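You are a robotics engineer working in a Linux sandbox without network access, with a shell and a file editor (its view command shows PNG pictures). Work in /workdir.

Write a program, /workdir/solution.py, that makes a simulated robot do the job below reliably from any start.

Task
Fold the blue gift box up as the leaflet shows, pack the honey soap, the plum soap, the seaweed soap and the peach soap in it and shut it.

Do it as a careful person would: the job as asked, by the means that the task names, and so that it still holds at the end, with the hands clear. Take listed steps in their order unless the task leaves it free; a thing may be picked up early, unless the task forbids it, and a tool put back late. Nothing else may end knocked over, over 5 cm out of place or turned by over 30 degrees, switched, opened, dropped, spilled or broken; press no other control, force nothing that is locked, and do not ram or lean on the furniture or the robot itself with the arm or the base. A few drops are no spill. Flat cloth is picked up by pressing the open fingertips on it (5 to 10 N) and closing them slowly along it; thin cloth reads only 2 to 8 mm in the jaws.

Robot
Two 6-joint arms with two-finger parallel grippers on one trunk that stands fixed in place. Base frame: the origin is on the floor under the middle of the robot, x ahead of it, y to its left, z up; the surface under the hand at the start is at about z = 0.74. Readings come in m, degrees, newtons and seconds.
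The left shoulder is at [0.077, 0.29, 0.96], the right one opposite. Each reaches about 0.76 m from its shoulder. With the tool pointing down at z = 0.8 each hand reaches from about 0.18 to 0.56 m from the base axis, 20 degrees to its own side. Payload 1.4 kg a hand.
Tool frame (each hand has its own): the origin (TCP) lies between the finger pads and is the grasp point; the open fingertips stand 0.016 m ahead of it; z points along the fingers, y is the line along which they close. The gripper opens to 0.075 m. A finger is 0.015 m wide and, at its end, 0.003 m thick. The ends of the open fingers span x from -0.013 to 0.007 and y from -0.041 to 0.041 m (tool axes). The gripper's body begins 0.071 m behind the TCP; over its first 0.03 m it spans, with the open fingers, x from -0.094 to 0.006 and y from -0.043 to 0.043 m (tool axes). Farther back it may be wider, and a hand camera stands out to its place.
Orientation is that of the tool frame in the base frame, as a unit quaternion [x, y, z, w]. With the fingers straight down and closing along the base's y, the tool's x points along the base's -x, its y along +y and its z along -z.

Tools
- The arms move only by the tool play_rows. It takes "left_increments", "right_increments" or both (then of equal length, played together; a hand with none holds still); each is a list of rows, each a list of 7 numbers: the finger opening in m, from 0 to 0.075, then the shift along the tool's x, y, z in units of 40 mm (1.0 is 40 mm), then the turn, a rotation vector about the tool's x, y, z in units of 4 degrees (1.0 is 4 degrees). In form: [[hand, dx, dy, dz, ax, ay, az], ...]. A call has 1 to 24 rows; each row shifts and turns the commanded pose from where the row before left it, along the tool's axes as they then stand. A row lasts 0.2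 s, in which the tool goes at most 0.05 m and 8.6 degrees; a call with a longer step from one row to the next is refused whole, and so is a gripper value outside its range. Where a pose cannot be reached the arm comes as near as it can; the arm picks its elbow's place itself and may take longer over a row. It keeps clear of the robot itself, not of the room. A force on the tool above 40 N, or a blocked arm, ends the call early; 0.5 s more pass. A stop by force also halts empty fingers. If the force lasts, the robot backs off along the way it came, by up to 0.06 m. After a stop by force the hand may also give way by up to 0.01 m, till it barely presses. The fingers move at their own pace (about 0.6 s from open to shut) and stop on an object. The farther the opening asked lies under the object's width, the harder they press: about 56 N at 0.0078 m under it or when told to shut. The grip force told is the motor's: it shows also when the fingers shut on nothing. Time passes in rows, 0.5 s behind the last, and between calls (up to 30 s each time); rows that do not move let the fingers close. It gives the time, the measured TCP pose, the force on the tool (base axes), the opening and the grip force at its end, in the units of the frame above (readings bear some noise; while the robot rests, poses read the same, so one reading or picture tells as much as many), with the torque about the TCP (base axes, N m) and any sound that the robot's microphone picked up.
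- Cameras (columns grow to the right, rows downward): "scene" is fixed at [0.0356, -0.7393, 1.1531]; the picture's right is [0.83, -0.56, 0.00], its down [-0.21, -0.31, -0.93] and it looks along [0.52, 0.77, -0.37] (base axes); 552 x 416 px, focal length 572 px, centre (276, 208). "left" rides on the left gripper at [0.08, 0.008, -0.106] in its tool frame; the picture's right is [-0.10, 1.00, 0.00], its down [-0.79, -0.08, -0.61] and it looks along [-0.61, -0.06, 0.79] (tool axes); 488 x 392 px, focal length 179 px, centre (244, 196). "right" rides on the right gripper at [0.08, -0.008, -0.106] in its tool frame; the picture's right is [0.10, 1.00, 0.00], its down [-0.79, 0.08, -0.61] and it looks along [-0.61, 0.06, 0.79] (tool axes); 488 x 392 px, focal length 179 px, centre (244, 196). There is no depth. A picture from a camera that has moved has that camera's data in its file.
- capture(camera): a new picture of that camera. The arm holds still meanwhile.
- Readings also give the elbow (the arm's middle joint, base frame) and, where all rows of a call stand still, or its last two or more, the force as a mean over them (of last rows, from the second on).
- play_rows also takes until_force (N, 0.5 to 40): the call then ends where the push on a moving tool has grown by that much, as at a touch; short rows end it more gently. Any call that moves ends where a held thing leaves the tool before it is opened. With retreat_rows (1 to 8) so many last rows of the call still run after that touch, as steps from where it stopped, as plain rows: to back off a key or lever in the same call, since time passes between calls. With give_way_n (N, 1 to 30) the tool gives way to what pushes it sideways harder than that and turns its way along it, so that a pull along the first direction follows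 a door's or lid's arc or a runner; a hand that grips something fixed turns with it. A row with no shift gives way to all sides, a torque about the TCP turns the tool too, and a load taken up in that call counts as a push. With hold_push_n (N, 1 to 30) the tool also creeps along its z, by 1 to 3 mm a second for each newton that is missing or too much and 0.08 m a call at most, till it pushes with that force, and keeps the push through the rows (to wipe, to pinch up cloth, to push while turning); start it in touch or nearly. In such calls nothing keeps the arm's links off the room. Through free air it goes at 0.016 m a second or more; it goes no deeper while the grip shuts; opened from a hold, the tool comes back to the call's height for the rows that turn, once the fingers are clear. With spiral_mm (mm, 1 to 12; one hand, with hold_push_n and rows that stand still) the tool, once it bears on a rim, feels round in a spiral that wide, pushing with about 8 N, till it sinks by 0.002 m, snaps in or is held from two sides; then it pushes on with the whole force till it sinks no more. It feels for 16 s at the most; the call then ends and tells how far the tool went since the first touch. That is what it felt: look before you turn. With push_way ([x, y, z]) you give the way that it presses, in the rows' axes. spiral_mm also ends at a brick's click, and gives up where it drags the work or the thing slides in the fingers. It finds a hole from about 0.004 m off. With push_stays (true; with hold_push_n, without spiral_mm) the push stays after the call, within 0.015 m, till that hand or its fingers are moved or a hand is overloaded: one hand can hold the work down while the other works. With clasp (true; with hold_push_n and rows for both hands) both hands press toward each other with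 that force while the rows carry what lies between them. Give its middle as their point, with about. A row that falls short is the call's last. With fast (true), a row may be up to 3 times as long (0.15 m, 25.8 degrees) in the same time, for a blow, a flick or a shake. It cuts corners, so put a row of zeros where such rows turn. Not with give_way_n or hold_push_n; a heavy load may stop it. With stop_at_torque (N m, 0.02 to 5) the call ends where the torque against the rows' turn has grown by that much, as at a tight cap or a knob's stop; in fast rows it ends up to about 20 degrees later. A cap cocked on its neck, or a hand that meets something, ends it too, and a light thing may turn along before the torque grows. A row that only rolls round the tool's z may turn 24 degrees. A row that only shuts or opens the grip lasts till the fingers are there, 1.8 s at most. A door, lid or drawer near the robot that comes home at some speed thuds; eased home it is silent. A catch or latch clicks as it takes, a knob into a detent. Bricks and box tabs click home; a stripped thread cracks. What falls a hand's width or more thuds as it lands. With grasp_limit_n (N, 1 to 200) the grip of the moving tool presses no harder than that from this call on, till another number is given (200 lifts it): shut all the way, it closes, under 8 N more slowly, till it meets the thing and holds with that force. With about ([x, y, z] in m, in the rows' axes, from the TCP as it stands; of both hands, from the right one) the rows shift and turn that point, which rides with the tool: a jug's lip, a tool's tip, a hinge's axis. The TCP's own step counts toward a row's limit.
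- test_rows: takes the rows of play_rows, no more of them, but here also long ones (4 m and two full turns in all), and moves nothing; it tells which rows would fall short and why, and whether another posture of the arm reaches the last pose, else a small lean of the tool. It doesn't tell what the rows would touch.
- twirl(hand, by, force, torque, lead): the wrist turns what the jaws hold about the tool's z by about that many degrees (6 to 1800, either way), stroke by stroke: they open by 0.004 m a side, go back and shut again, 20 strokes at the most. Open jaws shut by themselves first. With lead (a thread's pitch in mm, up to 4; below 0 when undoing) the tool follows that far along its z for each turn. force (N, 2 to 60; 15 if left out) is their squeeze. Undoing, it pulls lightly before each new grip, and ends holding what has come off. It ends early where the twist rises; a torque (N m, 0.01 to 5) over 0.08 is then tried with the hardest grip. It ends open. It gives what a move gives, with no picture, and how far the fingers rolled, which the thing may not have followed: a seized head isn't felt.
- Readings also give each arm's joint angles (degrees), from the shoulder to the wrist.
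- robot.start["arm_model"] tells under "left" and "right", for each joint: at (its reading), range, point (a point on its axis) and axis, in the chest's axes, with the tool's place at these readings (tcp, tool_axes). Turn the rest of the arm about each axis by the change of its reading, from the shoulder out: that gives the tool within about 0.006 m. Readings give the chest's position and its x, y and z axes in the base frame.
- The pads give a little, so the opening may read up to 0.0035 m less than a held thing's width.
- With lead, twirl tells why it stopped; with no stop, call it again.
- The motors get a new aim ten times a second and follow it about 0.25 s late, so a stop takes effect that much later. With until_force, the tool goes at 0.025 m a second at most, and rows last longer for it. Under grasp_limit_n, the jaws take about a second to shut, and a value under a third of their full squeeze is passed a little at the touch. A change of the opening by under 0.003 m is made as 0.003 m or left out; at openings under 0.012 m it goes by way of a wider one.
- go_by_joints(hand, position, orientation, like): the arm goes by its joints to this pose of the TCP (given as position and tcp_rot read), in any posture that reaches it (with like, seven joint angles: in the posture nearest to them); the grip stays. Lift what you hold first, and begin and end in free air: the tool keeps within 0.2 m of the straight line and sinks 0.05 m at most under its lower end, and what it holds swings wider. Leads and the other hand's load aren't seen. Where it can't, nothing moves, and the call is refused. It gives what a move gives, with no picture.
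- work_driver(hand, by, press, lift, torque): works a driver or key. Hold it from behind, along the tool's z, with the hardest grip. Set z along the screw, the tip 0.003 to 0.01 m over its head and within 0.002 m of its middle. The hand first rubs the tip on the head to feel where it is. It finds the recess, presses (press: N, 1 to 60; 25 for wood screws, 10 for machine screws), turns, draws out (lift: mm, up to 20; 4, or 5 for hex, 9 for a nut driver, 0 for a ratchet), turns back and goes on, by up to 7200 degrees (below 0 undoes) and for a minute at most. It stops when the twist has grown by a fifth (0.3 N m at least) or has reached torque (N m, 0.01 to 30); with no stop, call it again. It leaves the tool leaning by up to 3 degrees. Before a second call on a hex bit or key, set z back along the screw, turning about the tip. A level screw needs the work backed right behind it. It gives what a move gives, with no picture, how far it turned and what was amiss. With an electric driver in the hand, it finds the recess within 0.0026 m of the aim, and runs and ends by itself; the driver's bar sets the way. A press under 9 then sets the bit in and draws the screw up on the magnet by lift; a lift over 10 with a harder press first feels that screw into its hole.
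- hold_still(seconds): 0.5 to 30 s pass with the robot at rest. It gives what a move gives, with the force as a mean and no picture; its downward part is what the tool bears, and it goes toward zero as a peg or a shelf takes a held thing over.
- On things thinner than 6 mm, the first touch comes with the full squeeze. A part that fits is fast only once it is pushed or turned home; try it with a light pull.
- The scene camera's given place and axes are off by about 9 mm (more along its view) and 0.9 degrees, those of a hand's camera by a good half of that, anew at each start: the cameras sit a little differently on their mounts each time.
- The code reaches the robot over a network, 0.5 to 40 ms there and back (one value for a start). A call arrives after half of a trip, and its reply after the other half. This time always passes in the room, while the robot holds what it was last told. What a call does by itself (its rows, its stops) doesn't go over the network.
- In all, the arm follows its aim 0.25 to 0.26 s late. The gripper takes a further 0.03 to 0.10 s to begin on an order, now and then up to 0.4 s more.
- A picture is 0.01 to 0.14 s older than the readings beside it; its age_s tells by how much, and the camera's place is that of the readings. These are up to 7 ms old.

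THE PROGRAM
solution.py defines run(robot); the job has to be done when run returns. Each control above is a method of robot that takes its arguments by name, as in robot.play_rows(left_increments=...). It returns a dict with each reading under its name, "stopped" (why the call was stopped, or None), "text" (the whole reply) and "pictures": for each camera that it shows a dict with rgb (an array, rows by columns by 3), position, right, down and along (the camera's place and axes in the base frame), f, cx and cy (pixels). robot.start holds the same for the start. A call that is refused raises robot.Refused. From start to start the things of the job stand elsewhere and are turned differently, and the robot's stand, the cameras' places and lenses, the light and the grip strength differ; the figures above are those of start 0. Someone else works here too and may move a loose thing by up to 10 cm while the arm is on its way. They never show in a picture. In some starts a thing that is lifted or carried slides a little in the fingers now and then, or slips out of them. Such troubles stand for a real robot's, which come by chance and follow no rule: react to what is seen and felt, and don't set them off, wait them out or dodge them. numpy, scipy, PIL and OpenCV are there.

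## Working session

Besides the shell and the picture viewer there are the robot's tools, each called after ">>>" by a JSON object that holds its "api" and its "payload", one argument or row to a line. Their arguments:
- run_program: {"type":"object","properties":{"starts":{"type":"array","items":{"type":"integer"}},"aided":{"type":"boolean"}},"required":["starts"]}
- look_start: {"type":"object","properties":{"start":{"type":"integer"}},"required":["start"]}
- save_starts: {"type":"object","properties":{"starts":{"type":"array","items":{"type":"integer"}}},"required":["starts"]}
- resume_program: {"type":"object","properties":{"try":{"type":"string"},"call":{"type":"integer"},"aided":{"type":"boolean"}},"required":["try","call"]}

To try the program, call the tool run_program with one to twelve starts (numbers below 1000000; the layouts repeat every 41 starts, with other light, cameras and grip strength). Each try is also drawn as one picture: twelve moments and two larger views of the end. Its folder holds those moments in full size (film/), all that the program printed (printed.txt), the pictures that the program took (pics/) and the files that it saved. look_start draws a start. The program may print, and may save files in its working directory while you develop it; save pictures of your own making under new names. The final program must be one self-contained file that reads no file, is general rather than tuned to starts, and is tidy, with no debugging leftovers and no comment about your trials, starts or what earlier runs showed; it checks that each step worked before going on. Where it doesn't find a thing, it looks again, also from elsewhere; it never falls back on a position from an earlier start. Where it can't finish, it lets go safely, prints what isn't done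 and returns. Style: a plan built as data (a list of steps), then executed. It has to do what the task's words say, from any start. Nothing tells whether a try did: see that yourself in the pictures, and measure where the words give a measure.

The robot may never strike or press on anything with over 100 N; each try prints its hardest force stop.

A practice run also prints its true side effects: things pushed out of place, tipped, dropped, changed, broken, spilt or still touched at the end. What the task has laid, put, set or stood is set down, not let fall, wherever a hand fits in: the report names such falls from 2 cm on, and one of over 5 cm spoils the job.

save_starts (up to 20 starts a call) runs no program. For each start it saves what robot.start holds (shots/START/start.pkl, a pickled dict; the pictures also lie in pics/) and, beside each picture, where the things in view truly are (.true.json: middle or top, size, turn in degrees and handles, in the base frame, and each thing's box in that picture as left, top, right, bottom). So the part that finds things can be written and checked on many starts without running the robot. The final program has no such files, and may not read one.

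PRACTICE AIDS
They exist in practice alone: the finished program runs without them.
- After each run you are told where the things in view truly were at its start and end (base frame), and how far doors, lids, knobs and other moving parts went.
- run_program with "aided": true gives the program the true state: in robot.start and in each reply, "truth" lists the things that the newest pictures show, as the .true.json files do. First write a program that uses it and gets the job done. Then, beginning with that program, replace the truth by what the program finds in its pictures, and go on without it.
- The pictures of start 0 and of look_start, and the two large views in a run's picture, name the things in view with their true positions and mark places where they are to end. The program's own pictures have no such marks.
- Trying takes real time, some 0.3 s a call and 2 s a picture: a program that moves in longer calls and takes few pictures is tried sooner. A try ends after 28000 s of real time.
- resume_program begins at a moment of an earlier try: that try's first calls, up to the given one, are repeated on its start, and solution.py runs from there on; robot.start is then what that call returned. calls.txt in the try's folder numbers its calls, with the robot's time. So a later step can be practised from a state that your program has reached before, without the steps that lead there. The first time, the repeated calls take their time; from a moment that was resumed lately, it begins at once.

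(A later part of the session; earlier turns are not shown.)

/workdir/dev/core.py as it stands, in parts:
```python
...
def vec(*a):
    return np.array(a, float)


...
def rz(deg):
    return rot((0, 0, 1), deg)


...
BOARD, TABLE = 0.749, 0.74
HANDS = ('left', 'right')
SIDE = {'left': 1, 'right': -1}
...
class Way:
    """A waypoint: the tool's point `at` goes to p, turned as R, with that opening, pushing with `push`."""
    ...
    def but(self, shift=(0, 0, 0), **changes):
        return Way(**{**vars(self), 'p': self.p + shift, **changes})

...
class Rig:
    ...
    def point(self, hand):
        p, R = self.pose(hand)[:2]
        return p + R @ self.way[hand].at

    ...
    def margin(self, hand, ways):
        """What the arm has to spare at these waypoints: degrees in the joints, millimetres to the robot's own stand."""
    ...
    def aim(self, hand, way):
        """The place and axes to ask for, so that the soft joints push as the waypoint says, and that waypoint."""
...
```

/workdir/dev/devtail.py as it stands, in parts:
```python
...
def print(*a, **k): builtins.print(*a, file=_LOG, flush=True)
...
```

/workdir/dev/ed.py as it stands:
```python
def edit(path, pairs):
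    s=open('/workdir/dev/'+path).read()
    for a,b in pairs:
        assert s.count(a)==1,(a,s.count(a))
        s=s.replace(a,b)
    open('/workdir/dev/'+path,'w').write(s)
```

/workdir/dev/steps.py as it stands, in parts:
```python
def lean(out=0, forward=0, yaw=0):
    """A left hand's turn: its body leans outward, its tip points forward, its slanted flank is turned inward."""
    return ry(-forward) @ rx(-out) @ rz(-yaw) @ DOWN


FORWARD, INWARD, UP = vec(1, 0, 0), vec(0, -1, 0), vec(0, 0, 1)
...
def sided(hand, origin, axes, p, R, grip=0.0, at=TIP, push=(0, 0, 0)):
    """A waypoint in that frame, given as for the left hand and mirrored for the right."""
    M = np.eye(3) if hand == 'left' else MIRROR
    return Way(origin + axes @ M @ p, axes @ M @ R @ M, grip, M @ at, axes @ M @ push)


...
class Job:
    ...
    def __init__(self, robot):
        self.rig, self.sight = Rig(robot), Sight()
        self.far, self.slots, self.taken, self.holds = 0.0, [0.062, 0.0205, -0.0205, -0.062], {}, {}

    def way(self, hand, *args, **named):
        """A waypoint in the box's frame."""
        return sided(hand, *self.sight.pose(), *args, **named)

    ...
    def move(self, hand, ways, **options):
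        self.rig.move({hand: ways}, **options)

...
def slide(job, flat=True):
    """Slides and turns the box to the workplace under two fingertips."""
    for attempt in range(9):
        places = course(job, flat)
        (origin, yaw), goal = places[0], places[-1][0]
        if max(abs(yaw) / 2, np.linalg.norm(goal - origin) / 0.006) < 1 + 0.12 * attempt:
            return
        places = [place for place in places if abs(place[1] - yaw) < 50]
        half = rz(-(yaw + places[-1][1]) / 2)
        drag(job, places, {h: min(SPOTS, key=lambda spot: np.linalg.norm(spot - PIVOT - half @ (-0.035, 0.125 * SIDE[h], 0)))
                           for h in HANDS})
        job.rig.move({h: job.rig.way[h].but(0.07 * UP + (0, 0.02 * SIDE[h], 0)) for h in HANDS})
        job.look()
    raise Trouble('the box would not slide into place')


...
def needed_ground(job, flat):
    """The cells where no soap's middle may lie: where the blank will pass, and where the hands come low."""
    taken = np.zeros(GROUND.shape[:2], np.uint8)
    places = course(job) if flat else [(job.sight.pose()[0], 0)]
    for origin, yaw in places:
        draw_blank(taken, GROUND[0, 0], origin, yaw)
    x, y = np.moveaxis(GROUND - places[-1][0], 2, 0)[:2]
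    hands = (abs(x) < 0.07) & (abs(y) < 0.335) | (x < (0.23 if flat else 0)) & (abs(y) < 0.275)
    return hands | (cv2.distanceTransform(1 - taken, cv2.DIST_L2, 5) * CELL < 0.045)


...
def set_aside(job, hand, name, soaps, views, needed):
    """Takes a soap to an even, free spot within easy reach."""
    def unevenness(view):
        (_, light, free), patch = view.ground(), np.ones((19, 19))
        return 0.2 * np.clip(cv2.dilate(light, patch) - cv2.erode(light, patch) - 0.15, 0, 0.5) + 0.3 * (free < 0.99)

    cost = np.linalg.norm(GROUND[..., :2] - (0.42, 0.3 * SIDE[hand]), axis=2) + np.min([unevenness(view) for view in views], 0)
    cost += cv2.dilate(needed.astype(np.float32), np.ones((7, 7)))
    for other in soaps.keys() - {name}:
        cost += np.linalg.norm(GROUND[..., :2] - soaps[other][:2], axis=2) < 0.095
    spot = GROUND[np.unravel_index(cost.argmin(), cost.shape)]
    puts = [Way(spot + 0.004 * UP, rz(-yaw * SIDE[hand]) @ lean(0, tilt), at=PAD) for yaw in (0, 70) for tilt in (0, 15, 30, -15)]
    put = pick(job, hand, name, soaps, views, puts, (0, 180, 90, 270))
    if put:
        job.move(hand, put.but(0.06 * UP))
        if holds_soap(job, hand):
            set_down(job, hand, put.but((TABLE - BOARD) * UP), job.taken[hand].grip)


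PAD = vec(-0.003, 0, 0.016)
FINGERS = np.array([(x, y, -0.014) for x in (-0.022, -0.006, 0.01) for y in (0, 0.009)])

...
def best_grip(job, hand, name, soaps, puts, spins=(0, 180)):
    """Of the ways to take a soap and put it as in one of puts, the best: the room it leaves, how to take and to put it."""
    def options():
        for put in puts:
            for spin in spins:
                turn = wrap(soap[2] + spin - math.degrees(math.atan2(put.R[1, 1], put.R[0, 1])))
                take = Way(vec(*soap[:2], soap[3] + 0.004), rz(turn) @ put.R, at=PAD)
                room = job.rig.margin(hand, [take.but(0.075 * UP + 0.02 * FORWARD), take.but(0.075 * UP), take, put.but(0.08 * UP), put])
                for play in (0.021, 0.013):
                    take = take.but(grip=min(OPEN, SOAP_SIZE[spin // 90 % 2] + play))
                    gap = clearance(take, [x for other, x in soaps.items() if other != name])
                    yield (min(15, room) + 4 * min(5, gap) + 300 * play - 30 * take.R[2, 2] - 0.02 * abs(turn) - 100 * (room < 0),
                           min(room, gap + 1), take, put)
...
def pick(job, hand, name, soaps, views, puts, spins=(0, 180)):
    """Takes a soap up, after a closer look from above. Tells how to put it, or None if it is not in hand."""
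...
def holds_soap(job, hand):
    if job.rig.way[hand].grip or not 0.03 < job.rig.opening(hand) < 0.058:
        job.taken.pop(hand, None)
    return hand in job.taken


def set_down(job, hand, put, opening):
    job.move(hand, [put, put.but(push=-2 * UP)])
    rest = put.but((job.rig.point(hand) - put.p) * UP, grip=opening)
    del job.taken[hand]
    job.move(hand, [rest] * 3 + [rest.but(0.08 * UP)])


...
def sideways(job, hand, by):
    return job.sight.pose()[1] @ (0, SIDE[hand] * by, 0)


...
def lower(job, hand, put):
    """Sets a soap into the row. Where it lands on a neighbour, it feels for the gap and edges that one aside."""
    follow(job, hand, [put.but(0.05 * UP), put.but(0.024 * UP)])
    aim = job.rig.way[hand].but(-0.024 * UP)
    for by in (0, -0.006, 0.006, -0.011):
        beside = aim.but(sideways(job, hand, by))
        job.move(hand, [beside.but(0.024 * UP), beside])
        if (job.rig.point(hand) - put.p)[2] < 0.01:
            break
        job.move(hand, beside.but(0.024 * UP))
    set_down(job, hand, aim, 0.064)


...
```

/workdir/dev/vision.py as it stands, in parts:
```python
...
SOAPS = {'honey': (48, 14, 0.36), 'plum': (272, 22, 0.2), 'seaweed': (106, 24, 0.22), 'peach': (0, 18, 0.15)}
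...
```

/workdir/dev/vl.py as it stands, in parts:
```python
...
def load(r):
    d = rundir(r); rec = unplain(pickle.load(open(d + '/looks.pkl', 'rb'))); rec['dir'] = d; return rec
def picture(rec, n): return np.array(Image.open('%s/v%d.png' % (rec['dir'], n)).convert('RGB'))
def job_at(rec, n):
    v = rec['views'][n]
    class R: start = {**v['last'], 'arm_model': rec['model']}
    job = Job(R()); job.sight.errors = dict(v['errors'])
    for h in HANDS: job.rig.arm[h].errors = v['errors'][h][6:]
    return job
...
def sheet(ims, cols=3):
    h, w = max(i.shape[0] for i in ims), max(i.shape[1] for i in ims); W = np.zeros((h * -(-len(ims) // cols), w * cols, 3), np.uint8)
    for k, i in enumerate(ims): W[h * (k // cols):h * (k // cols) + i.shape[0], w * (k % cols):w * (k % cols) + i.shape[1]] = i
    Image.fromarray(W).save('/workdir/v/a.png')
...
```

View /workdir/v/a.png

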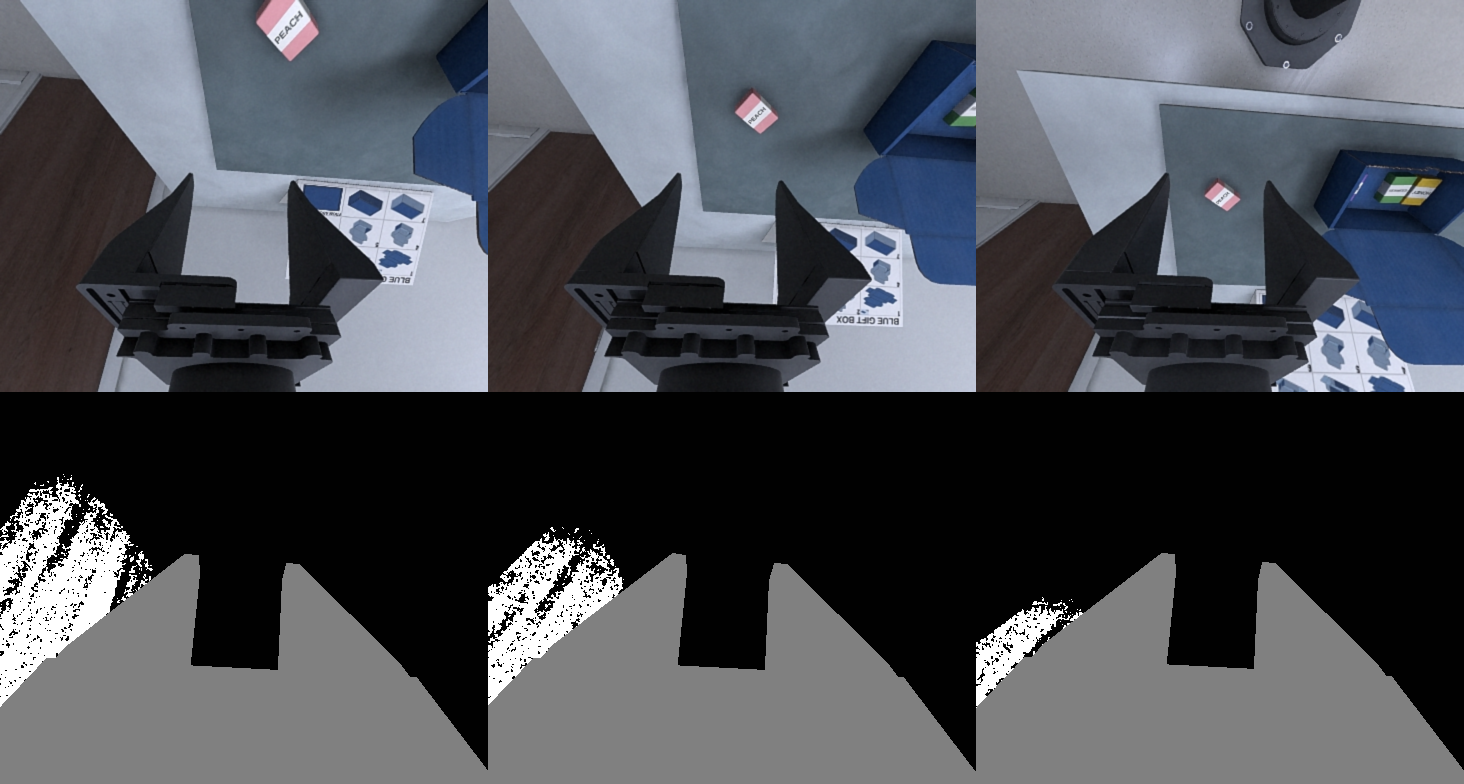

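```bash
cd /workdir; python - <<'E'
exec(open('/workdir/dev/vl.py').read())
rec=load('102_start1042'); ims=[picture(rec,n) for n in (55,61,410)]
rec=load('102_start744'); ims+=[picture(rec,n) for n in (524,539)]
print([n for n in rec['views'] if 490<n<545])
last={}
for n,v in sorted(rec['views'].items()):
    for s in SOAPS:
        t=v['T'].get(s+' soap'); b=v['T']['box']
        if t and n>440:
            x=(tuple(((vec(*t['centre'])-vec(*b['centre'][:2],BOARD))@rz(b['yaw']+90)*1000).round()),t['yaw']-b['yaw'],t['tilt'])
            if x!=last.get(s): print(n,s,*map(float,x[0]),x[1:]); last[s]=x
ims.append(picture(rec,507))
sheet(ims)
E
dev/L 102_start744 35 35 | cut -c1-160
```

```text
[491, 493, 499, 500, 501, 508, 511, 513, 515, 517, 523, 524, 525, 539, 542, 543, 544]
445 honey -1.0 61.0 11.0 (270.0, 0)
445 plum 38.0 -378.0 0.0 (162.0, 0)
445 seaweed 170.0 397.0 9.0 (92.0, 0)
445 peach 84.0 -289.0 9.0 (1.0, 0)
460 plum -1.0 -64.0 84.0 (268.0, 1)
469 honey -0.0 61.0 11.0 (270.0, 0)
469 plum 1.0 -59.0 11.0 (269.0, 0)
469 seaweed 171.0 397.0 9.0 (92.0, 0)
469 peach 85.0 -289.0 9.0 (1.0, 0)
487 seaweed 13.0 352.0 9.0 (92.0, 0)
499 seaweed -7.0 25.0 77.0 (91.0, 0)
508 honey -1.0 61.0 11.0 (270.0, 0)
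508 seaweed -5.0 17.0 11.0 (93.0, 0)
523 peach -2.0 -20.0 83.0 (89.0, 1)
525 peach -2.0 -19.0 83.0 (89.0, 1)
539 plum 1.0 -61.0 11.0 (270.0, 0)
539 seaweed -4.0 18.0 11.0 (92.0, 0)
539 peach -3.0 -32.0 20.0 (89.0, 90)
551 honey -1.0 61.0 11.0 (271.0, 0)
551 plum 2.0 -61.0 11.0 (270.0, 0)
551 seaweed -3.0 18.0 11.0 (93.0, 0)
551 peach -2.0 -32.0 20.0 (90.0, 90)
559 plum 3.0 -61.0 11.0 (271.0, 0)
566 plum 2.0 -62.0 11.0 (271.0, 0)
575 honey -1.0 60.0 11.0 (271.0, 0)
575 plum 1.0 -62.0 12.0 (270.0, 0)
575 seaweed -4.0 18.0 12.0 (92.0, 0)
575 peach -2.0 -32.0 21.0 (89.0, 90)
583 honey -0.0 61.0 11.0 (270.0, 0)
583 plum 0.0 -62.0 12.0 (269.0, 0)
583 seaweed -3.0 18.0 11.0 (92.0, 0)
583 peach -3.0 -32.0 20.0 (89.0, 90)
588 honey -1.0 61.0 11.0 (270.0, 0)
588 plum 2.0 -62.0 12.0 (270.0, 0)
588 seaweed -3.0 19.0 11.0 (92.0, 0)
588 peach -3.0 -31.0 20.0 (89.0, 90)
589 plum 1.0 -61.0 11.0 (270.0, 0)
605 honey -1.0 60.0 11.0 (270.0, 0)
605 plum 1.0 -62.0 11.0 (270.0, 0)
605 seaweed -3.0 18.0 11.0 (92.0, 0)
605 peach -3.0 -32.0 20.0 (89.0, 90)
616 honey 2.0 61.0 11.0 (270.0, 0)
616 plum 4.0 -61.0 11.0 (270.0, 0)
616 seaweed -0.0 18.0 11.0 (92.0, 0)
616 peach 0.0 -31.0 20.0 (89.0, 90)
== 102_start744
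STEP 35 pack seaweed #470
  m#471 look_for_soaps:921 l [ 66 307 170] e[ -4   0 -12] F[-1  0  4] g74.6/0.0 
  m#473 look_for_soaps:921 l [  6 306 170] e[-1  2 -6] F[ 1 -1  2] g74.6/0.0 
  m#475 look_for_soaps:921 l [-74 284 150] e[1 2 1] F[ 0 -1 -1] g74.6/0.1 
  m#477 pick:1012 l [173 400  74] e[-5  1 -7] F[ 1 -1  1] g74.6/0.0 
  m#479 follow:1075 l [174 400  39] e[-5  2 -7] F[ 1 -1  1] g56.6/0.0 
  m#480 follow:1075 l [178 398  10] e[-8  4 -7] F[ 1 -1  1] g56.6/0.0 
  m#481 pick:1028 l [178 398  10] e[-6  3 -7] F[ 1 -1  1] g35.5/16.0 
  m#482 pick:1029 l [178 398  80] e[ -6   2 -15] F[ 1 -1  3] g35.5/15.9 
  m#483 set_aside:974 l [ 20 350  64] e[-3  4 -6] F[ 1 -1  2] g35.5/15.2 
  m#484 set_down:1040 l [ 20 350  -5] e[-7  4  5] F[ 2 -1 -8] g35.5/15.5 
  m#485 set_down:1043 l [ 20 350  80] e[-6  5 -7] F[ 1 -1  3] g56.6/0.0 
  m#486 look_for_soaps:921 l [ 66 307 170] e[ -2   5 -11] F[ 0 -1  4] g74.6/0.0 
  m#488 look_for_soaps:921 l [  6 306 170] e[-1  3 -6] F[ 0 -1  3] g74.6/0.0 
  m#490 look_for_soaps:921 l [-74 284 150] e[ 1  5 -2] F[ 0 -1  0] g74.6/0.0 
  m#492 pick:1012 l [ 14 354  74] e[-6  3 -4] F[ 1 -1  1] g74.6/0.0 
  m#494 follow:1075 l [ 14 354  39] e[-5  4 -2] F[ 1 -1  0] g74.6/0.0 
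  m#495 follow:1075 l [ 18 350   6] e[-5  6 -2] F[ 1 -1  1] g74.6/0.0 
  m#496 pick:1028 l [ 18 350   6] e[-7  4 -4] F[ 1 -1  1] g53.8/11.3 
  m#497 pick:1029 l [ 18 350  76] e[ -5   3 -10] F[ 1 -1  5] g53.8/10.7 
  m#498 stow:1465 l [ 1 20 81] e[-9  5 -7] F[1 0 2] g53.8/10.3 
  L#501 t728 stow:1469 (393 2 -1.9) [ 9.1 -0.9  0.1] q0.83/529 !li 89/84 !lt 89/95
  m#502 follow:1075 l [ 1 20 61] e[-9  4 -8] F[1 0 2] g53.8/10.7 
  m#503 follow:1075 l [ 8 18 41] e[-12   5  -9] F[1 0 2] g53.8/11.0 
  m#504 lower:1491 l [ 8 18 17] e[-10   2   0] F[ 2  0 -1] g53.8/10.2 
  m#505 set_down:1040 l [ 8 18 17] e[-10   2  -2] F[ 2  0 -3] g53.8/10.7 
  m#506 set_down:1043 l [ 8 18 96] e[-11   4 -11] F[1 0 3] g63.7/0.0 
  m#507 stow:1479 l [ -5  20 100] e[-9  2 -8] F[1 0 2] g63.7/0.1 
  m#509 stow:1481 l [-13 252  90] e[-7  3 -4] F[ 1 -1  1] g63.7/0.1 
  soap [-5. 17. 11.] 3.0 0Traceback (most recent call last):
  File "<stdin>", line 12, in <module>
  File "<string>", line 10, in picture
    fp = builtins.open(filename, "rb")
FileNotFoundError: [Errno 2] No such file or directory: '/workdir/runs/102_start744/v507.png'
```

View /workdir/v/a.png

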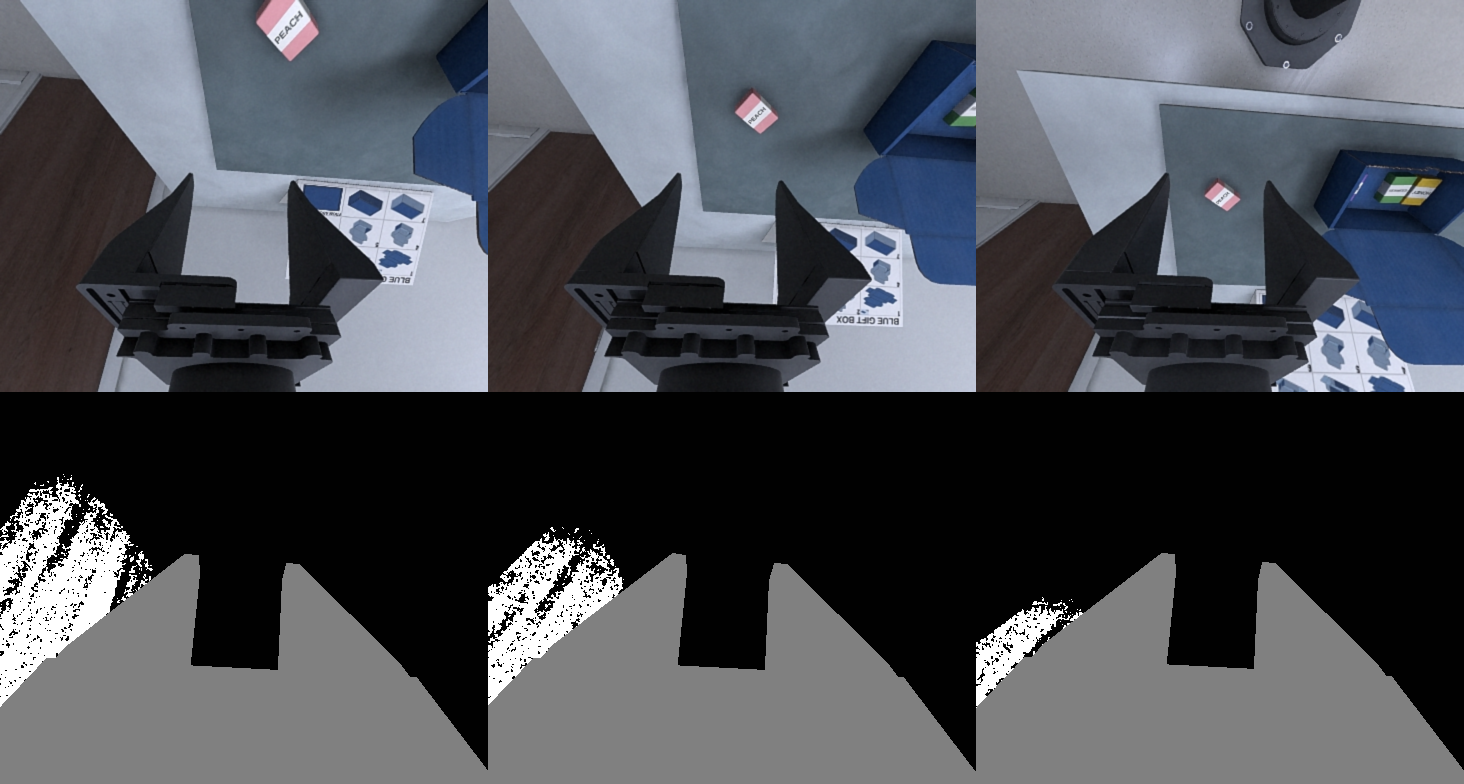

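```bash
cd /workdir; rm v/a.png; python - <<'E'
exec(open('/workdir/dev/vl.py').read())
rec=load('102_start1042'); ims=[picture(rec,n) for n in (55,61,410)]
rec=load('102_start744'); ims+=[picture(rec,n) for n in (508,524,539)]
sheet(ims)
E
```

```text
(no output)
```

View /workdir/v/a.png

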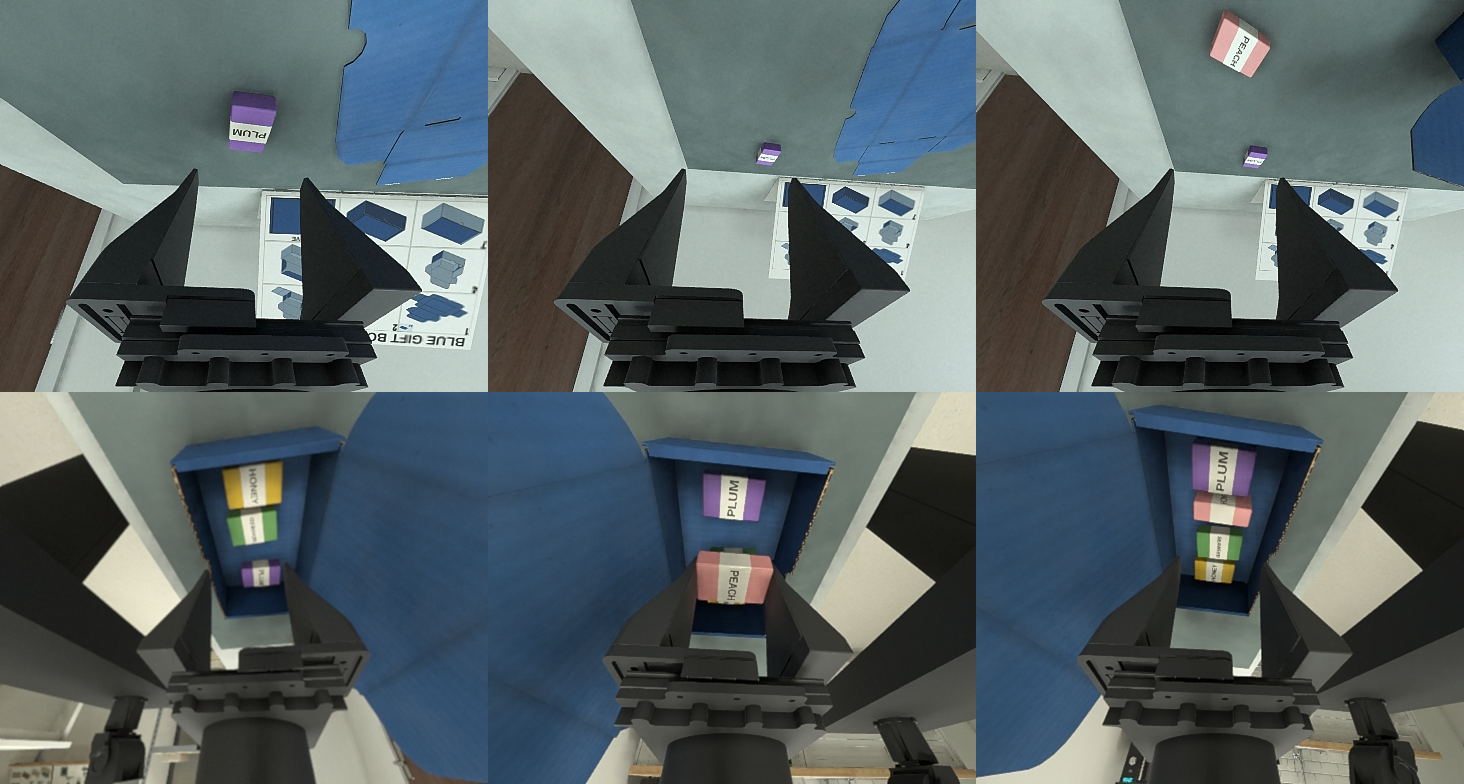

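```bash
cd /workdir; cat > dev/reach.py <<'E'
import os; os.environ['OMP_NUM_THREADS']='1'; os.environ['OPENBLAS_NUM_THREADS']='1'
exec(open('/workdir/dev/vl.py').read()); from multiprocessing import Pool
rec=load('102_start1042'); job=job_at(rec,410); A=job.rig.arm['right']
if __name__=='__main__':
    print(A.range, A.point, A.at)
    for name,R in [('t%d y%d'%(t,y),rz(y)@lean(0,t)) for t in (0,15,30,36) for y in (0,45)]+[('side %d'%t,lean(0,t,90)) for t in (30,45,55,62)]:
        print(name,[max([r for r in np.arange(.4,.85,.005) if job.rig.margin('left',[Way((r,.29,BOARD+z),R,at=PAD)])>1],default=0).round(3) for z in (0,.04,.075)])
E
python dev/reach.py; python - <<'E'
import glob,json,numpy as np
P=set()
for f in glob.glob('/workdir/shots/*/**/*.true.json',recursive=True):
    j=json.load(open(f)); j=j if isinstance(j,list) else j.get('things',j)
    for t in j:
        if 'soap' in t['name']: P.add(tuple(t['centre'][:2]))
P=np.array(sorted(P)); r=np.hypot(P[:,0]-.077,abs(P[:,1])-.29)+.077
print(len(P),np.percentile(r,[0,5,50,80,90,95,100]),P[:,0].min(),abs(P[:,1]).min(),abs(P[:,1]).max())
E
```

```text
[[-148.  173.]
 [ -88.  118.]
 [   2.  175.]
 [ -88.   88.]
 [   2.  178.]
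 [-118.  118.]] [[ 0.06  -0.3    0.919]
 [ 0.077 -0.29   0.96 ]
 [ 0.137 -0.254  1.215]
 [ 0.354 -0.126  1.201]
 [ 0.387 -0.107  1.126]
 [ 0.352 -0.127  1.092]] [30.65 15.31 91.6  74.16 89.8  30.6 ]
t0 y0 [np.float64(0.55), np.float64(0.545), np.float64(0.54)]
t0 y45 [np.float64(0.565), np.float64(0.56), np.float64(0.55)]
t15 y0 [np.float64(0.62), np.float64(0.615), np.float64(0.605)]
t15 y45 [np.float64(0.61), np.float64(0.605), np.float64(0.6)]
t30 y0 [np.float64(0.685), np.float64(0.685), np.float64(0.675)]
t30 y45 [np.float64(0.655), np.float64(0.655), np.float64(0.645)]
t36 y0 [np.float64(0.71), np.float64(0.71), np.float64(0.705)]
t36 y45 [np.float64(0.675), np.float64(0.67), np.float64(0.665)]
side 30 [np.float64(0.72), np.float64(0.72), np.float64(0.715)]
side 45 [np.float64(0.775), np.float64(0.775), np.float64(0.77)]
side 55 [np.float64(0.8), np.float64(0.8), np.float64(0.805)]
side 62 [np.float64(0.81), np.float64(0.815), np.float64(0.82)]
120 [0.26280097 0.30044781 0.44281324 0.55080509 0.58253671 0.60099163
 0.63244577] 0.226 0.121 0.539
```

```bash
cd /workdir/dev; python - <<'E'
from ed import edit
edit('steps.py',[
("[0.062, 0.0205, -0.0205, -0.062]","[0.0625, 0.0225, -0.02, -0.0625]"),
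("job.rig.move({h: job.rig.way[h].but(0.07 * UP + (0, 0.02 * SIDE[h], 0)) for h in HANDS})",
 "job.rig.move({h: way.but((0, 0.01 * SIDE[h], 0.04) - 0.035 * way.R[:, 2]) for h, way in job.rig.way.items()})"),
("(x < (0.23 if flat else 0)) & (abs(y) < 0.275)","(flat | (x < 0)) & (abs(y) < 0.275)"),
("0.075 * UP + 0.02 * FORWARD","0.075 * UP + 0.015 * FORWARD"),
("""    put = pick(job, hand, name, soaps, views, puts, (0, 180, 90, 270))
    if put:
        job.move(hand, put.but(0.06 * UP))
        if holds_soap(job, hand):
            set_down(job, hand, put.but((TABLE - BOARD) * UP), job.taken[hand].grip)
""","""    if best_grip(job, hand, name, soaps, puts, ANY_SPIN)[0] < 0:
        draw_toward(job, hand, soaps[name], spot)
    elif put := pick(job, hand, name, soaps, views, puts, ANY_SPIN):
        job.move(hand, put.but(0.06 * UP))
        if holds_soap(job, hand):
            set_down(job, hand, put.but((TABLE - BOARD) * UP), job.taken[hand].grip)


def draw_toward(job, hand, soap, spot):
    \"\"\"Slides a soap that no grip reaches part of the way to that spot, under the fingertips.\"\"\"
    (x, y), shift = soap[:2] - job.rig.arm[hand].point[1, :2], vec(*spot[:2] - soap[:2], 0)
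    shift *= min(1, 0.08 / np.linalg.norm(shift))
    top = sided(hand, vec(*soap[:2], BOARD + 0.018) - 0.1 * shift, rz(math.degrees(math.atan2(y, x))), vec(0, 0, 0),
                lean(0, np.interp(math.hypot(x, y), (0.25, 0.65), (5, 45)), 80))
    job.move(hand, [top.but(0.1 * UP + shift), top.but(0.04 * UP), top, top.but(push=-4 * UP)])
    job.move(hand, [top.but(shift, push=-4 * UP), top.but(0.9 * shift), top.but(shift + 0.08 * UP)], step=0.012)
"""),
("PAD = vec(-0.003, 0, 0.016)\n","ANY_SPIN = 0, 180, 90, 270\nPAD = vec(-0.003, 0, 0.016)\n"),
("""    for by in (0, -0.006, 0.006, -0.011):
        beside = aim.but(sideways(job, hand, by))
        job.move(hand, [beside.but(0.024 * UP), beside])
        if (job.rig.point(hand) - put.p)[2] < 0.01:
""","""    for by in (0, -0.008, 0.007, 0.013, -0.014):
        beside = aim.but(sideways(job, hand, by))
        job.move(hand, [beside.but(0.024 * UP), beside.but(0.003 * UP)])
        if (job.rig.point(hand) - put.p)[2] < 0.012:
"""),
])
E
cd ..; grep -h "lower:" runs/10[12]*/log.txt runs/09[37]*/log.txt | awk '{print}' | grep -v " 3[0-9]\] \| 4[0-9]\] " | sed 's/.*e\[\(.*\)\] F.*/\1/' | awk '{print $3}' | sort -n | uniq -c | tr '\n' ' '; python dev/mk.py 102_start1042 34 102_start744 35
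```

```text
      1 -7       3 -6       8 -5       3 -4       5 -3       4 -2       3 -1      12 0      19 1      18 2      21 3      10 4       8 5       6 6       3 7       2 8       2 9       1 10       1 13       1 17       1 18       1 19       1 21       2 22       4 23 resume 102_start1042 call 408
resume 102_start744 call 470
```

>>> {"api": "resume_program", "payload": {
  "try": "102_start1042",
  "call": 408,
  "aided": true
}}

```text
start 1042: the program ran to its end; ended at 867 s after 173 calls; force stops 0; side effects: none; picture: runs/103_start1042/film.png
truly, at the start (base frame, m): blue gift box middle [0.502, -0.038, 0.75], turned 20.0 degrees; honey soap middle [0.567, 0.369, 0.758], turned -115.0 degrees; blue gift box inside top [0.501, -0.034, 0.751], turned 20.0 degrees; plum soap middle [0.6, -0.207, 0.758], turned 172.0 degrees; seaweed soap middle [0.343, 0.292, 0.758], turned 86.0 degrees; peach soap middle [0.366, -0.249, 0.758], turned -121.0 degrees; blue gift box left inner wall middle [0.323, -0.103, 0.75], turned to -0.0 degrees (shut 90.0, open 0.0); blue gift box tuck flap middle [0.415, 0.199, 0.75], turned to 0.0 degrees (shut 90.0, open 0.0); blue gift box left wall top middle [0.353, -0.092, 0.75], turned to -0.0 degrees (shut 90.0, open 0.0); blue gift box left outer wall middle [0.384, -0.081, 0.75], turned to 0.0 degrees (shut 90.0, open 0.0); blue gift box lid middle [0.443, 0.122, 0.75], turned to 0.0 degrees (shut 90.0, open 0.0); blue gift box left front ear middle [0.42, -0.158, 0.75], turned to -0.0 degrees (shut 90.0, open 0.0); blue gift box left lid wing middle [0.339, 0.086, 0.75], turned to 0.0 degrees (shut 90.0, open 0.0); blue gift box left back ear middle [0.362, 0.001, 0.75], turned to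 0.0 degrees (shut 90.0, open 0.0); blue gift box right lid wing middle [0.546, 0.162, 0.75], turned to 0.0 degrees (shut 90.0, open 0.0); blue gift box back wall middle [0.472, 0.043, 0.75], turned to -0.0 degrees (shut 90.0, open 0.0)
truly, at the end (base frame, m): blue gift box left wall top middle [0.384, 0.085, 0.81], turned to 95.0 degrees (shut 90.0, open 0.0); blue gift box right wall top middle [0.369, -0.102, 0.81], turned to 86.9 degrees (shut 90.0, open 0.0); blue gift box left outer wall middle [0.384, 0.087, 0.78], turned to 89.6 degrees (shut 90.0, open 0.0); blue gift box left lid wing middle [0.383, 0.079, 0.785], turned to 89.4 degrees (shut 90.0, open 0.0); blue gift box left inner wall middle [0.384, 0.082, 0.78], turned to 84.3 degrees (shut 90.0, open 0.0); blue gift box right outer wall middle [0.369, -0.104, 0.78], turned to 89.6 degrees (shut 90.0, open 0.0); blue gift box right lid wing middle [0.369, -0.096, 0.785], turned to 89.0 degrees (shut 90.0, open 0.0); blue gift box right inner wall middle [0.369, -0.099, 0.781], turned to 92.4 degrees (shut 90.0, open 0.0); blue gift box lid middle [0.377, -0.009, 0.808], turned to 91.4 degrees (shut 90.0, open 0.0); blue gift box back wall middle [0.432, -0.013, 0.78], turned to 90.7 degrees (shut 90.0, open 0.0); blue gift box tuck flap middle [0.322, -0.004, 0.779], turned to 88.1 degrees (shut 90.0, open 0.0); blue gift box front wall middle [0.32, -0.004, 0.78], turned to 89.4 degrees (shut 90.0, open 0.0); gift box work board middle [0.528, -0.01, 0.744], turned -90.0 degrees
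truly, parts that move: blue gift box left inner wall turns from 90 (shut) to 0 (open) degrees: -0 at the start, -0 to 130.2 on the way, 84.3 at the end; blue gift box tuck flap turns from 90 (shut) to 0 (open) degrees: 0 at the start, -1.1 to 114.3 on the way, 88.1 at the end; blue gift box left wall top turns from 90 (shut) to 0 (open) degrees: -0 at the start, -0.3 to 96.3 on the way, 95 at the end; blue gift box left outer wall turns from 90 (shut) to 0 (open) degrees: 0 at the start, 0 to 90.5 on the way, 89.6 at the end; blue gift box lid turns from 90 (shut) to 0 (open) degrees: 0 at the start, -22.2 to 91.4 on the way, 91.4 at the end; blue gift box left front ear turns from 90 (shut) to 0 (open) degrees: -0 at the start, -78.1 to 172 on the way, 89.5 at the end; blue gift box left lid wing turns from 90 (shut) to 0 (open) degrees: 0 at the start, -0.5 to 172 on the way, 89.4 at the end; blue gift box left back ear turns from 90 (shut) to 0 (open) degrees: 0 at the start, -2.9 to 172 on the way, 89.5 at the end
```

>>> {"api": "resume_program", "payload": {
  "try": "102_start744",
  "call": 470,
  "aided": true
}}

```text
start 744: the program ran to its end; ended at 875 s after 141 calls; force stops 1, the hardest at 40 N; side effects: none; picture: runs/104_start744/film.png
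truly, at the start (base frame, m): blue gift box middle [0.542, 0.102, 0.75], turned 91.0 degrees; honey soap middle [0.372, 0.481, 0.758], turned -152.0 degrees; blue gift box inside top [0.538, 0.102, 0.751], turned 91.0 degrees; plum soap middle [0.366, -0.282, 0.758], turned 74.0 degrees; seaweed soap middle [0.569, 0.394, 0.758], turned 0.0 degrees; peach soap middle [0.511, -0.234, 0.758], turned -65.0 degrees; blue gift box right lid wing middle [0.368, 0.209, 0.75], turned to 0.0 degrees (shut 90.0, open 0.0); blue gift box lid middle [0.371, 0.099, 0.75], turned to 0.0 degrees (shut 90.0, open 0.0); blue gift box tuck flap middle [0.289, 0.098, 0.75], turned to 0.0 degrees (shut 90.0, open 0.0); blue gift box right back ear middle [0.456, 0.219, 0.75], turned to 0.0 degrees (shut 90.0, open 0.0); blue gift box left lid wing middle [0.371, -0.011, 0.75], turned to 0.0 degrees (shut 90.0, open 0.0); blue gift box back wall middle [0.456, 0.101, 0.75], turned to -0.0 degrees (shut 90.0, open 0.0); gift box work board middle [0.478, 0.09, 0.744], turned -90.0 degrees; blue gift box right outer wall middle [0.54, 0.228, 0.75], turned to 0.0 degrees (shut 90.0, open 0.0); blue gift box right wall top middle [0.54, 0.26, 0.75], turned to -0.0 degrees (shut 90.0, open 0.0); blue gift box right inner wall middle [0.539, 0.292, 0.75], turned to -0.0 degrees (shut 90.0, open 0.0)
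truly, at the end (base frame, m): blue gift box left wall top middle [0.387, 0.097, 0.81], turned to 95.2 degrees (shut 90.0, open 0.0); blue gift box right wall top middle [0.376, -0.091, 0.81], turned to 89.0 degrees (shut 90.0, open 0.0); blue gift box left outer wall middle [0.387, 0.099, 0.78], turned to 89.6 degrees (shut 90.0, open 0.0); blue gift box left lid wing middle [0.386, 0.091, 0.785], turned to 89.0 degrees (shut 90.0, open 0.0); blue gift box left inner wall middle [0.386, 0.094, 0.78], turned to 84.1 degrees (shut 90.0, open 0.0); blue gift box right outer wall middle [0.376, -0.093, 0.78], turned to 89.6 degrees (shut 90.0, open 0.0); blue gift box right lid wing middle [0.376, -0.085, 0.785], turned to 89.0 degrees (shut 90.0, open 0.0); blue gift box right inner wall middle [0.376, -0.088, 0.781], turned to 90.3 degrees (shut 90.0, open 0.0); gift box work board middle [0.478, 0.09, 0.744], turned -90.0 degrees; blue gift box lid middle [0.382, 0.003, 0.808], turned to 91.5 degrees (shut 90.0, open 0.0); blue gift box tuck flap middle [0.327, 0.006, 0.779], turned to 88.0 degrees (shut 90.0, open 0.0); blue gift box front wall middle [0.325, 0.006, 0.78], turned to 89.3 degrees (shut 90.0, open 0.0)
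truly, parts that move: blue gift box right lid wing turns from 90 (shut) to 0 (open) degrees: 0 at the start, -70.6 to 172 on the way, 89 at the end; blue gift box lid turns from 90 (shut) to 0 (open) degrees: 0 at the start, -17.1 to 91.5 on the way, 91.5 at the end; blue gift box tuck flap turns from 90 (shut) to 0 (open) degrees: 0 at the start, -1 to 117.7 on the way, 88 at the end; blue gift box right back ear turns from 90 (shut) to 0 (open) degrees: 0 at the start, -2.9 to 172 on the way, 89.5 at the end; blue gift box left lid wing turns from 90 (shut) to 0 (open) degrees: 0 at the start, -0.7 to 172 on the way, 89 at the end; blue gift box back wall turns from 90 (shut) to 0 (open) degrees: -0 at the start, -0.1 to 138.8 on the way, 91.3 at the end; blue gift box right outer wall turns from 90 (shut) to 0 (open) degrees: 0 at the start, 0 to 90.4 on the way, 89.6 at the end; blue gift box right wall top turns from 90 (shut) to 0 (open) degrees: -0 at the start, -0.3 to 90 on the way, 89 at the end
```

```bash
cd /workdir; dev/S 103 | cut -c1-400; dev/S 104 | cut -c1-400; dev/L 103 34 34 | cut -c1-130 | head -36; dev/L 104 36 36 | cut -c1-130 | tail -16
```

```text
== 103_start1042 34:[,1,-59,11],-1.0,0 35:[-2,20,11],0.0,0 36:[-0,-20,11],-2.0,0 38x2:L-8,T0 39:L-9,lw85 41x2:L-10,T6 42:L-13,rw94 43:L-6,T86 46:L35,T110 47:L86,T117
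    47:T117/88 
    47:DONE all t867 #581
== 104_start744 35:[-1,18,11],1.0,0 36:[,1,-20,11],0.0,0 38x2:L-7,T-2 39:L-8,lw80 41x2:L-8,T4 42:L-12,rw99 43:L-4,T87 46:L39,T114 47:L91,T94
    41:TILT1 42:rw99/89 
    47:DONE all t875 #611
== 103_start1042
STEP 34 pack plum #408
  m#409 look_for_soaps:921 r [  84 -307  170] e[-1  1 -1] F[0 0 1] g74.9/0.0 
  m#411 look_for_soaps:921 r [  24 -308  170] e[-2  1 -2] F[0 0 1] g74.9/0.1 
  m#413 look_for_soaps:921 r [ -56 -288  150] e[ 0 -3  3] F[ 0  0 -2] g74.9/0.2 
  m#415 draw_toward:986 r [ 284 -219   18] e[-1 -1  2] F[ 1  0 -5] g0.0/10.0 
  m#416 draw_toward:987 r [ 211 -253   98] e[-2  2 -4] F[-1  0  1] g0.0/9.9 
  m#417 look_for_soaps:921 r [  84 -307  170] e[ 2  1 -2] F[-1  0  1] g74.9/0.0 
  m#419 look_for_soaps:921 r [  24 -308  170] e[-1  1 -2] F[0 0 1] g74.9/0.1 
  m#421 look_for_soaps:921 r [ -56 -288  150] e[0 0 1] F[ 0  0 -1] g74.9/0.1 
  m#423 pick:1024 r [ 213 -246   74] e[ 0 -3  2] F[ 0  0 -1] g74.9/0.1 
  m#425 follow:1087 r [ 227 -243   30] e[ 0 -1  3] F[ 0  0 -1] g56.2/0.0 
  m#426 follow:1087 r [ 227 -242   -7] e[ 3 -1 14] F[ 2  0 -4] g56.2/0.0 
  m#427 pick:1040 r [ 227 -242   -7] e[ 5 -2 13] F[ 2  0 -4] g35.5/14.1 
  m#428 pick:1041 r [ 227 -242   63] e[-2 -2 -7] F[-1  0  2] g35.5/14.8 
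  m#429 set_aside:975 r [   3 -348   64] e[ 0  1 -1] F[-1  0  2] g35.5/14.0 
  m#430 set_down:1052 r [   3 -348   -5] e[ 2 -2  9] F[  5  -1 -15] g35.5/14.3 
  m#431 set_down:1055 r [   3 -348   84] e[0 1 0] F[0 0 1] g56.6/0.1 
  m#432 look_for_soaps:921 r [  84 -307  170] e[-2  1  2] F[ 0  0 -1] g74.5/0.1 
  m#434 look_for_soaps:921 r [  24 -308  170] e[-2  0 -1] F[0 0 0] g74.5/0.0 
  m#436 look_for_soaps:921 r [ -56 -288  150] e[ 3 -1  3] F[-1  0 -2] g74.5/0.1 
  m#438 pick:1024 r [  -9 -349   74] e[ 2 -1  4] F[ 0  0 -2] g74.5/0.1 
  m#440 follow:1087 r [ -10 -350   39] e[1 0 2] F[ 0  0 -2] g74.5/0.0 
  m#441 follow:1087 r [ -11 -350    2] e[1 0 3] F[ 0  0 -2] g74.5/0.1 
  m#442 pick:1040 r [ -11 -350    2] e[1 0 1] F[ 0  0 -1] g53.4/14.3 
  m#443 pick:1041 r [ -11 -350   72] e[-1  1 -2] F[0 0 1] g53.4/14.5 
  m#444 stow:1477 r [  1 -62  81] e[ 0 -1 -1] F[0 0 0] g53.4/14.0 
  L#447 t689 stow:1481 (384 -2 -0.5) [3.1 8.8 1.5] q0.93/463 !lt 87/95
  m#448 follow:1087 r [  1 -62  61] e[0 1 1] F[0 0 0] g53.4/14.3 
  m#449 follow:1087 r [  1 -62  34] e[1 2 2] F[ 0  0 -1] g53.4/14.3 
  m#450 lower:1503 r [  1 -62  13] e[0 2 4] F[ 0  0 -2] g53.4/14.2 
  m#451 set_down:1052 r [  1 -62  10] e[0 1 7] F[ 1  0 -6] g53.4/13.8 
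  m#452 set_down:1055 r [  1 -62  97] e[-2  1 -3] F[0 0 1] g63.6/0.0 
  m#453 stow:1491 r [ -5 -20 100] e[ 1 -2  1] F[0 0 0] g63.6/0.2 
  m#455 stow:1493 r [ -10 -250   90] e[ 1 -1  1] F[ 0  0 -1] g63.6/0.0 
  soap [  1. -59.  11.] -1.0 0
  m#514 look_for_soaps:921 r [ -59 -294  150] e[1 0 2] F[ 0  0 -1] g74.7/0.1 
  m#516 pick:1024 r [  86 -289   74] e[-2  0  1] F[ 0  0 -1] g74.7/0.0 
  m#518 follow:1087 r [  86 -288   39] e[2 0 4] F[ 0  0 -2] g74.7/0.0 
  m#519 follow:1087 r [  85 -288    1] e[1 0 3] F[ 0  0 -1] g74.7/0.0 
  m#520 pick:1040 r [  85 -288    1] e[ 0 -1  3] F[ 0  0 -1] g53.8/15.8 
  m#521 pick:1041 r [  85 -288   71] e[-1  0 -4] F[0 0 2] g53.8/15.3 
  m#522 stow:1477 r [  1 -20  81] e[-2  0  0] F[0 0 0] g53.8/15.5 
  L#525 t760 stow:1481 (394 3 -1.3) [9.5 0.2 0.7] q0.86/376 !li 89/84 !lt 88/95
  m#526 follow:1087 r [  1 -20  61] e[0 0 1] F[0 0 0] g53.8/15.0 
  m#527 follow:1087 r [  1 -20  34] e[0 0 3] F[ 0  0 -1] g53.8/15.6 
  m#528 lower:1503 r [  1 -20  13] e[0 0 3] F[ 0  0 -1] g53.8/15.7 
  m#529 set_down:1052 r [  1 -20  10] e[0 0 6] F[ 0  0 -5] g53.8/15.0 
  m#530 set_down:1055 r [  1 -20  96] e[-2 -3 -5] F[0 0 2] g63.7/0.1 
  m#531 stow:1491 r [ -5 -20 100] e[-1  0 -2] F[0 0 1] g63.7/0.0 
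  m#533 stow:1493 r [ -13 -251   90] e[ 1 -2  0] F[0 0 0] g63.7/0.1 
  soap [  1. -20.  11.] 0.0 0
```

```bash
cd /workdir; python dev/mk.py; python -c "print([n%41 for n in (1125,1170,1212,1254,1296,1339,1381,1423,1452,1482,1527,1563)])"; df -h /workdir | tail -1
```

```text
[18, 22, 23, 24, 25, 27, 28, 29, 17, 6, 10, 5]
/dev/vda        252G  8.6G   73G  11% /
```

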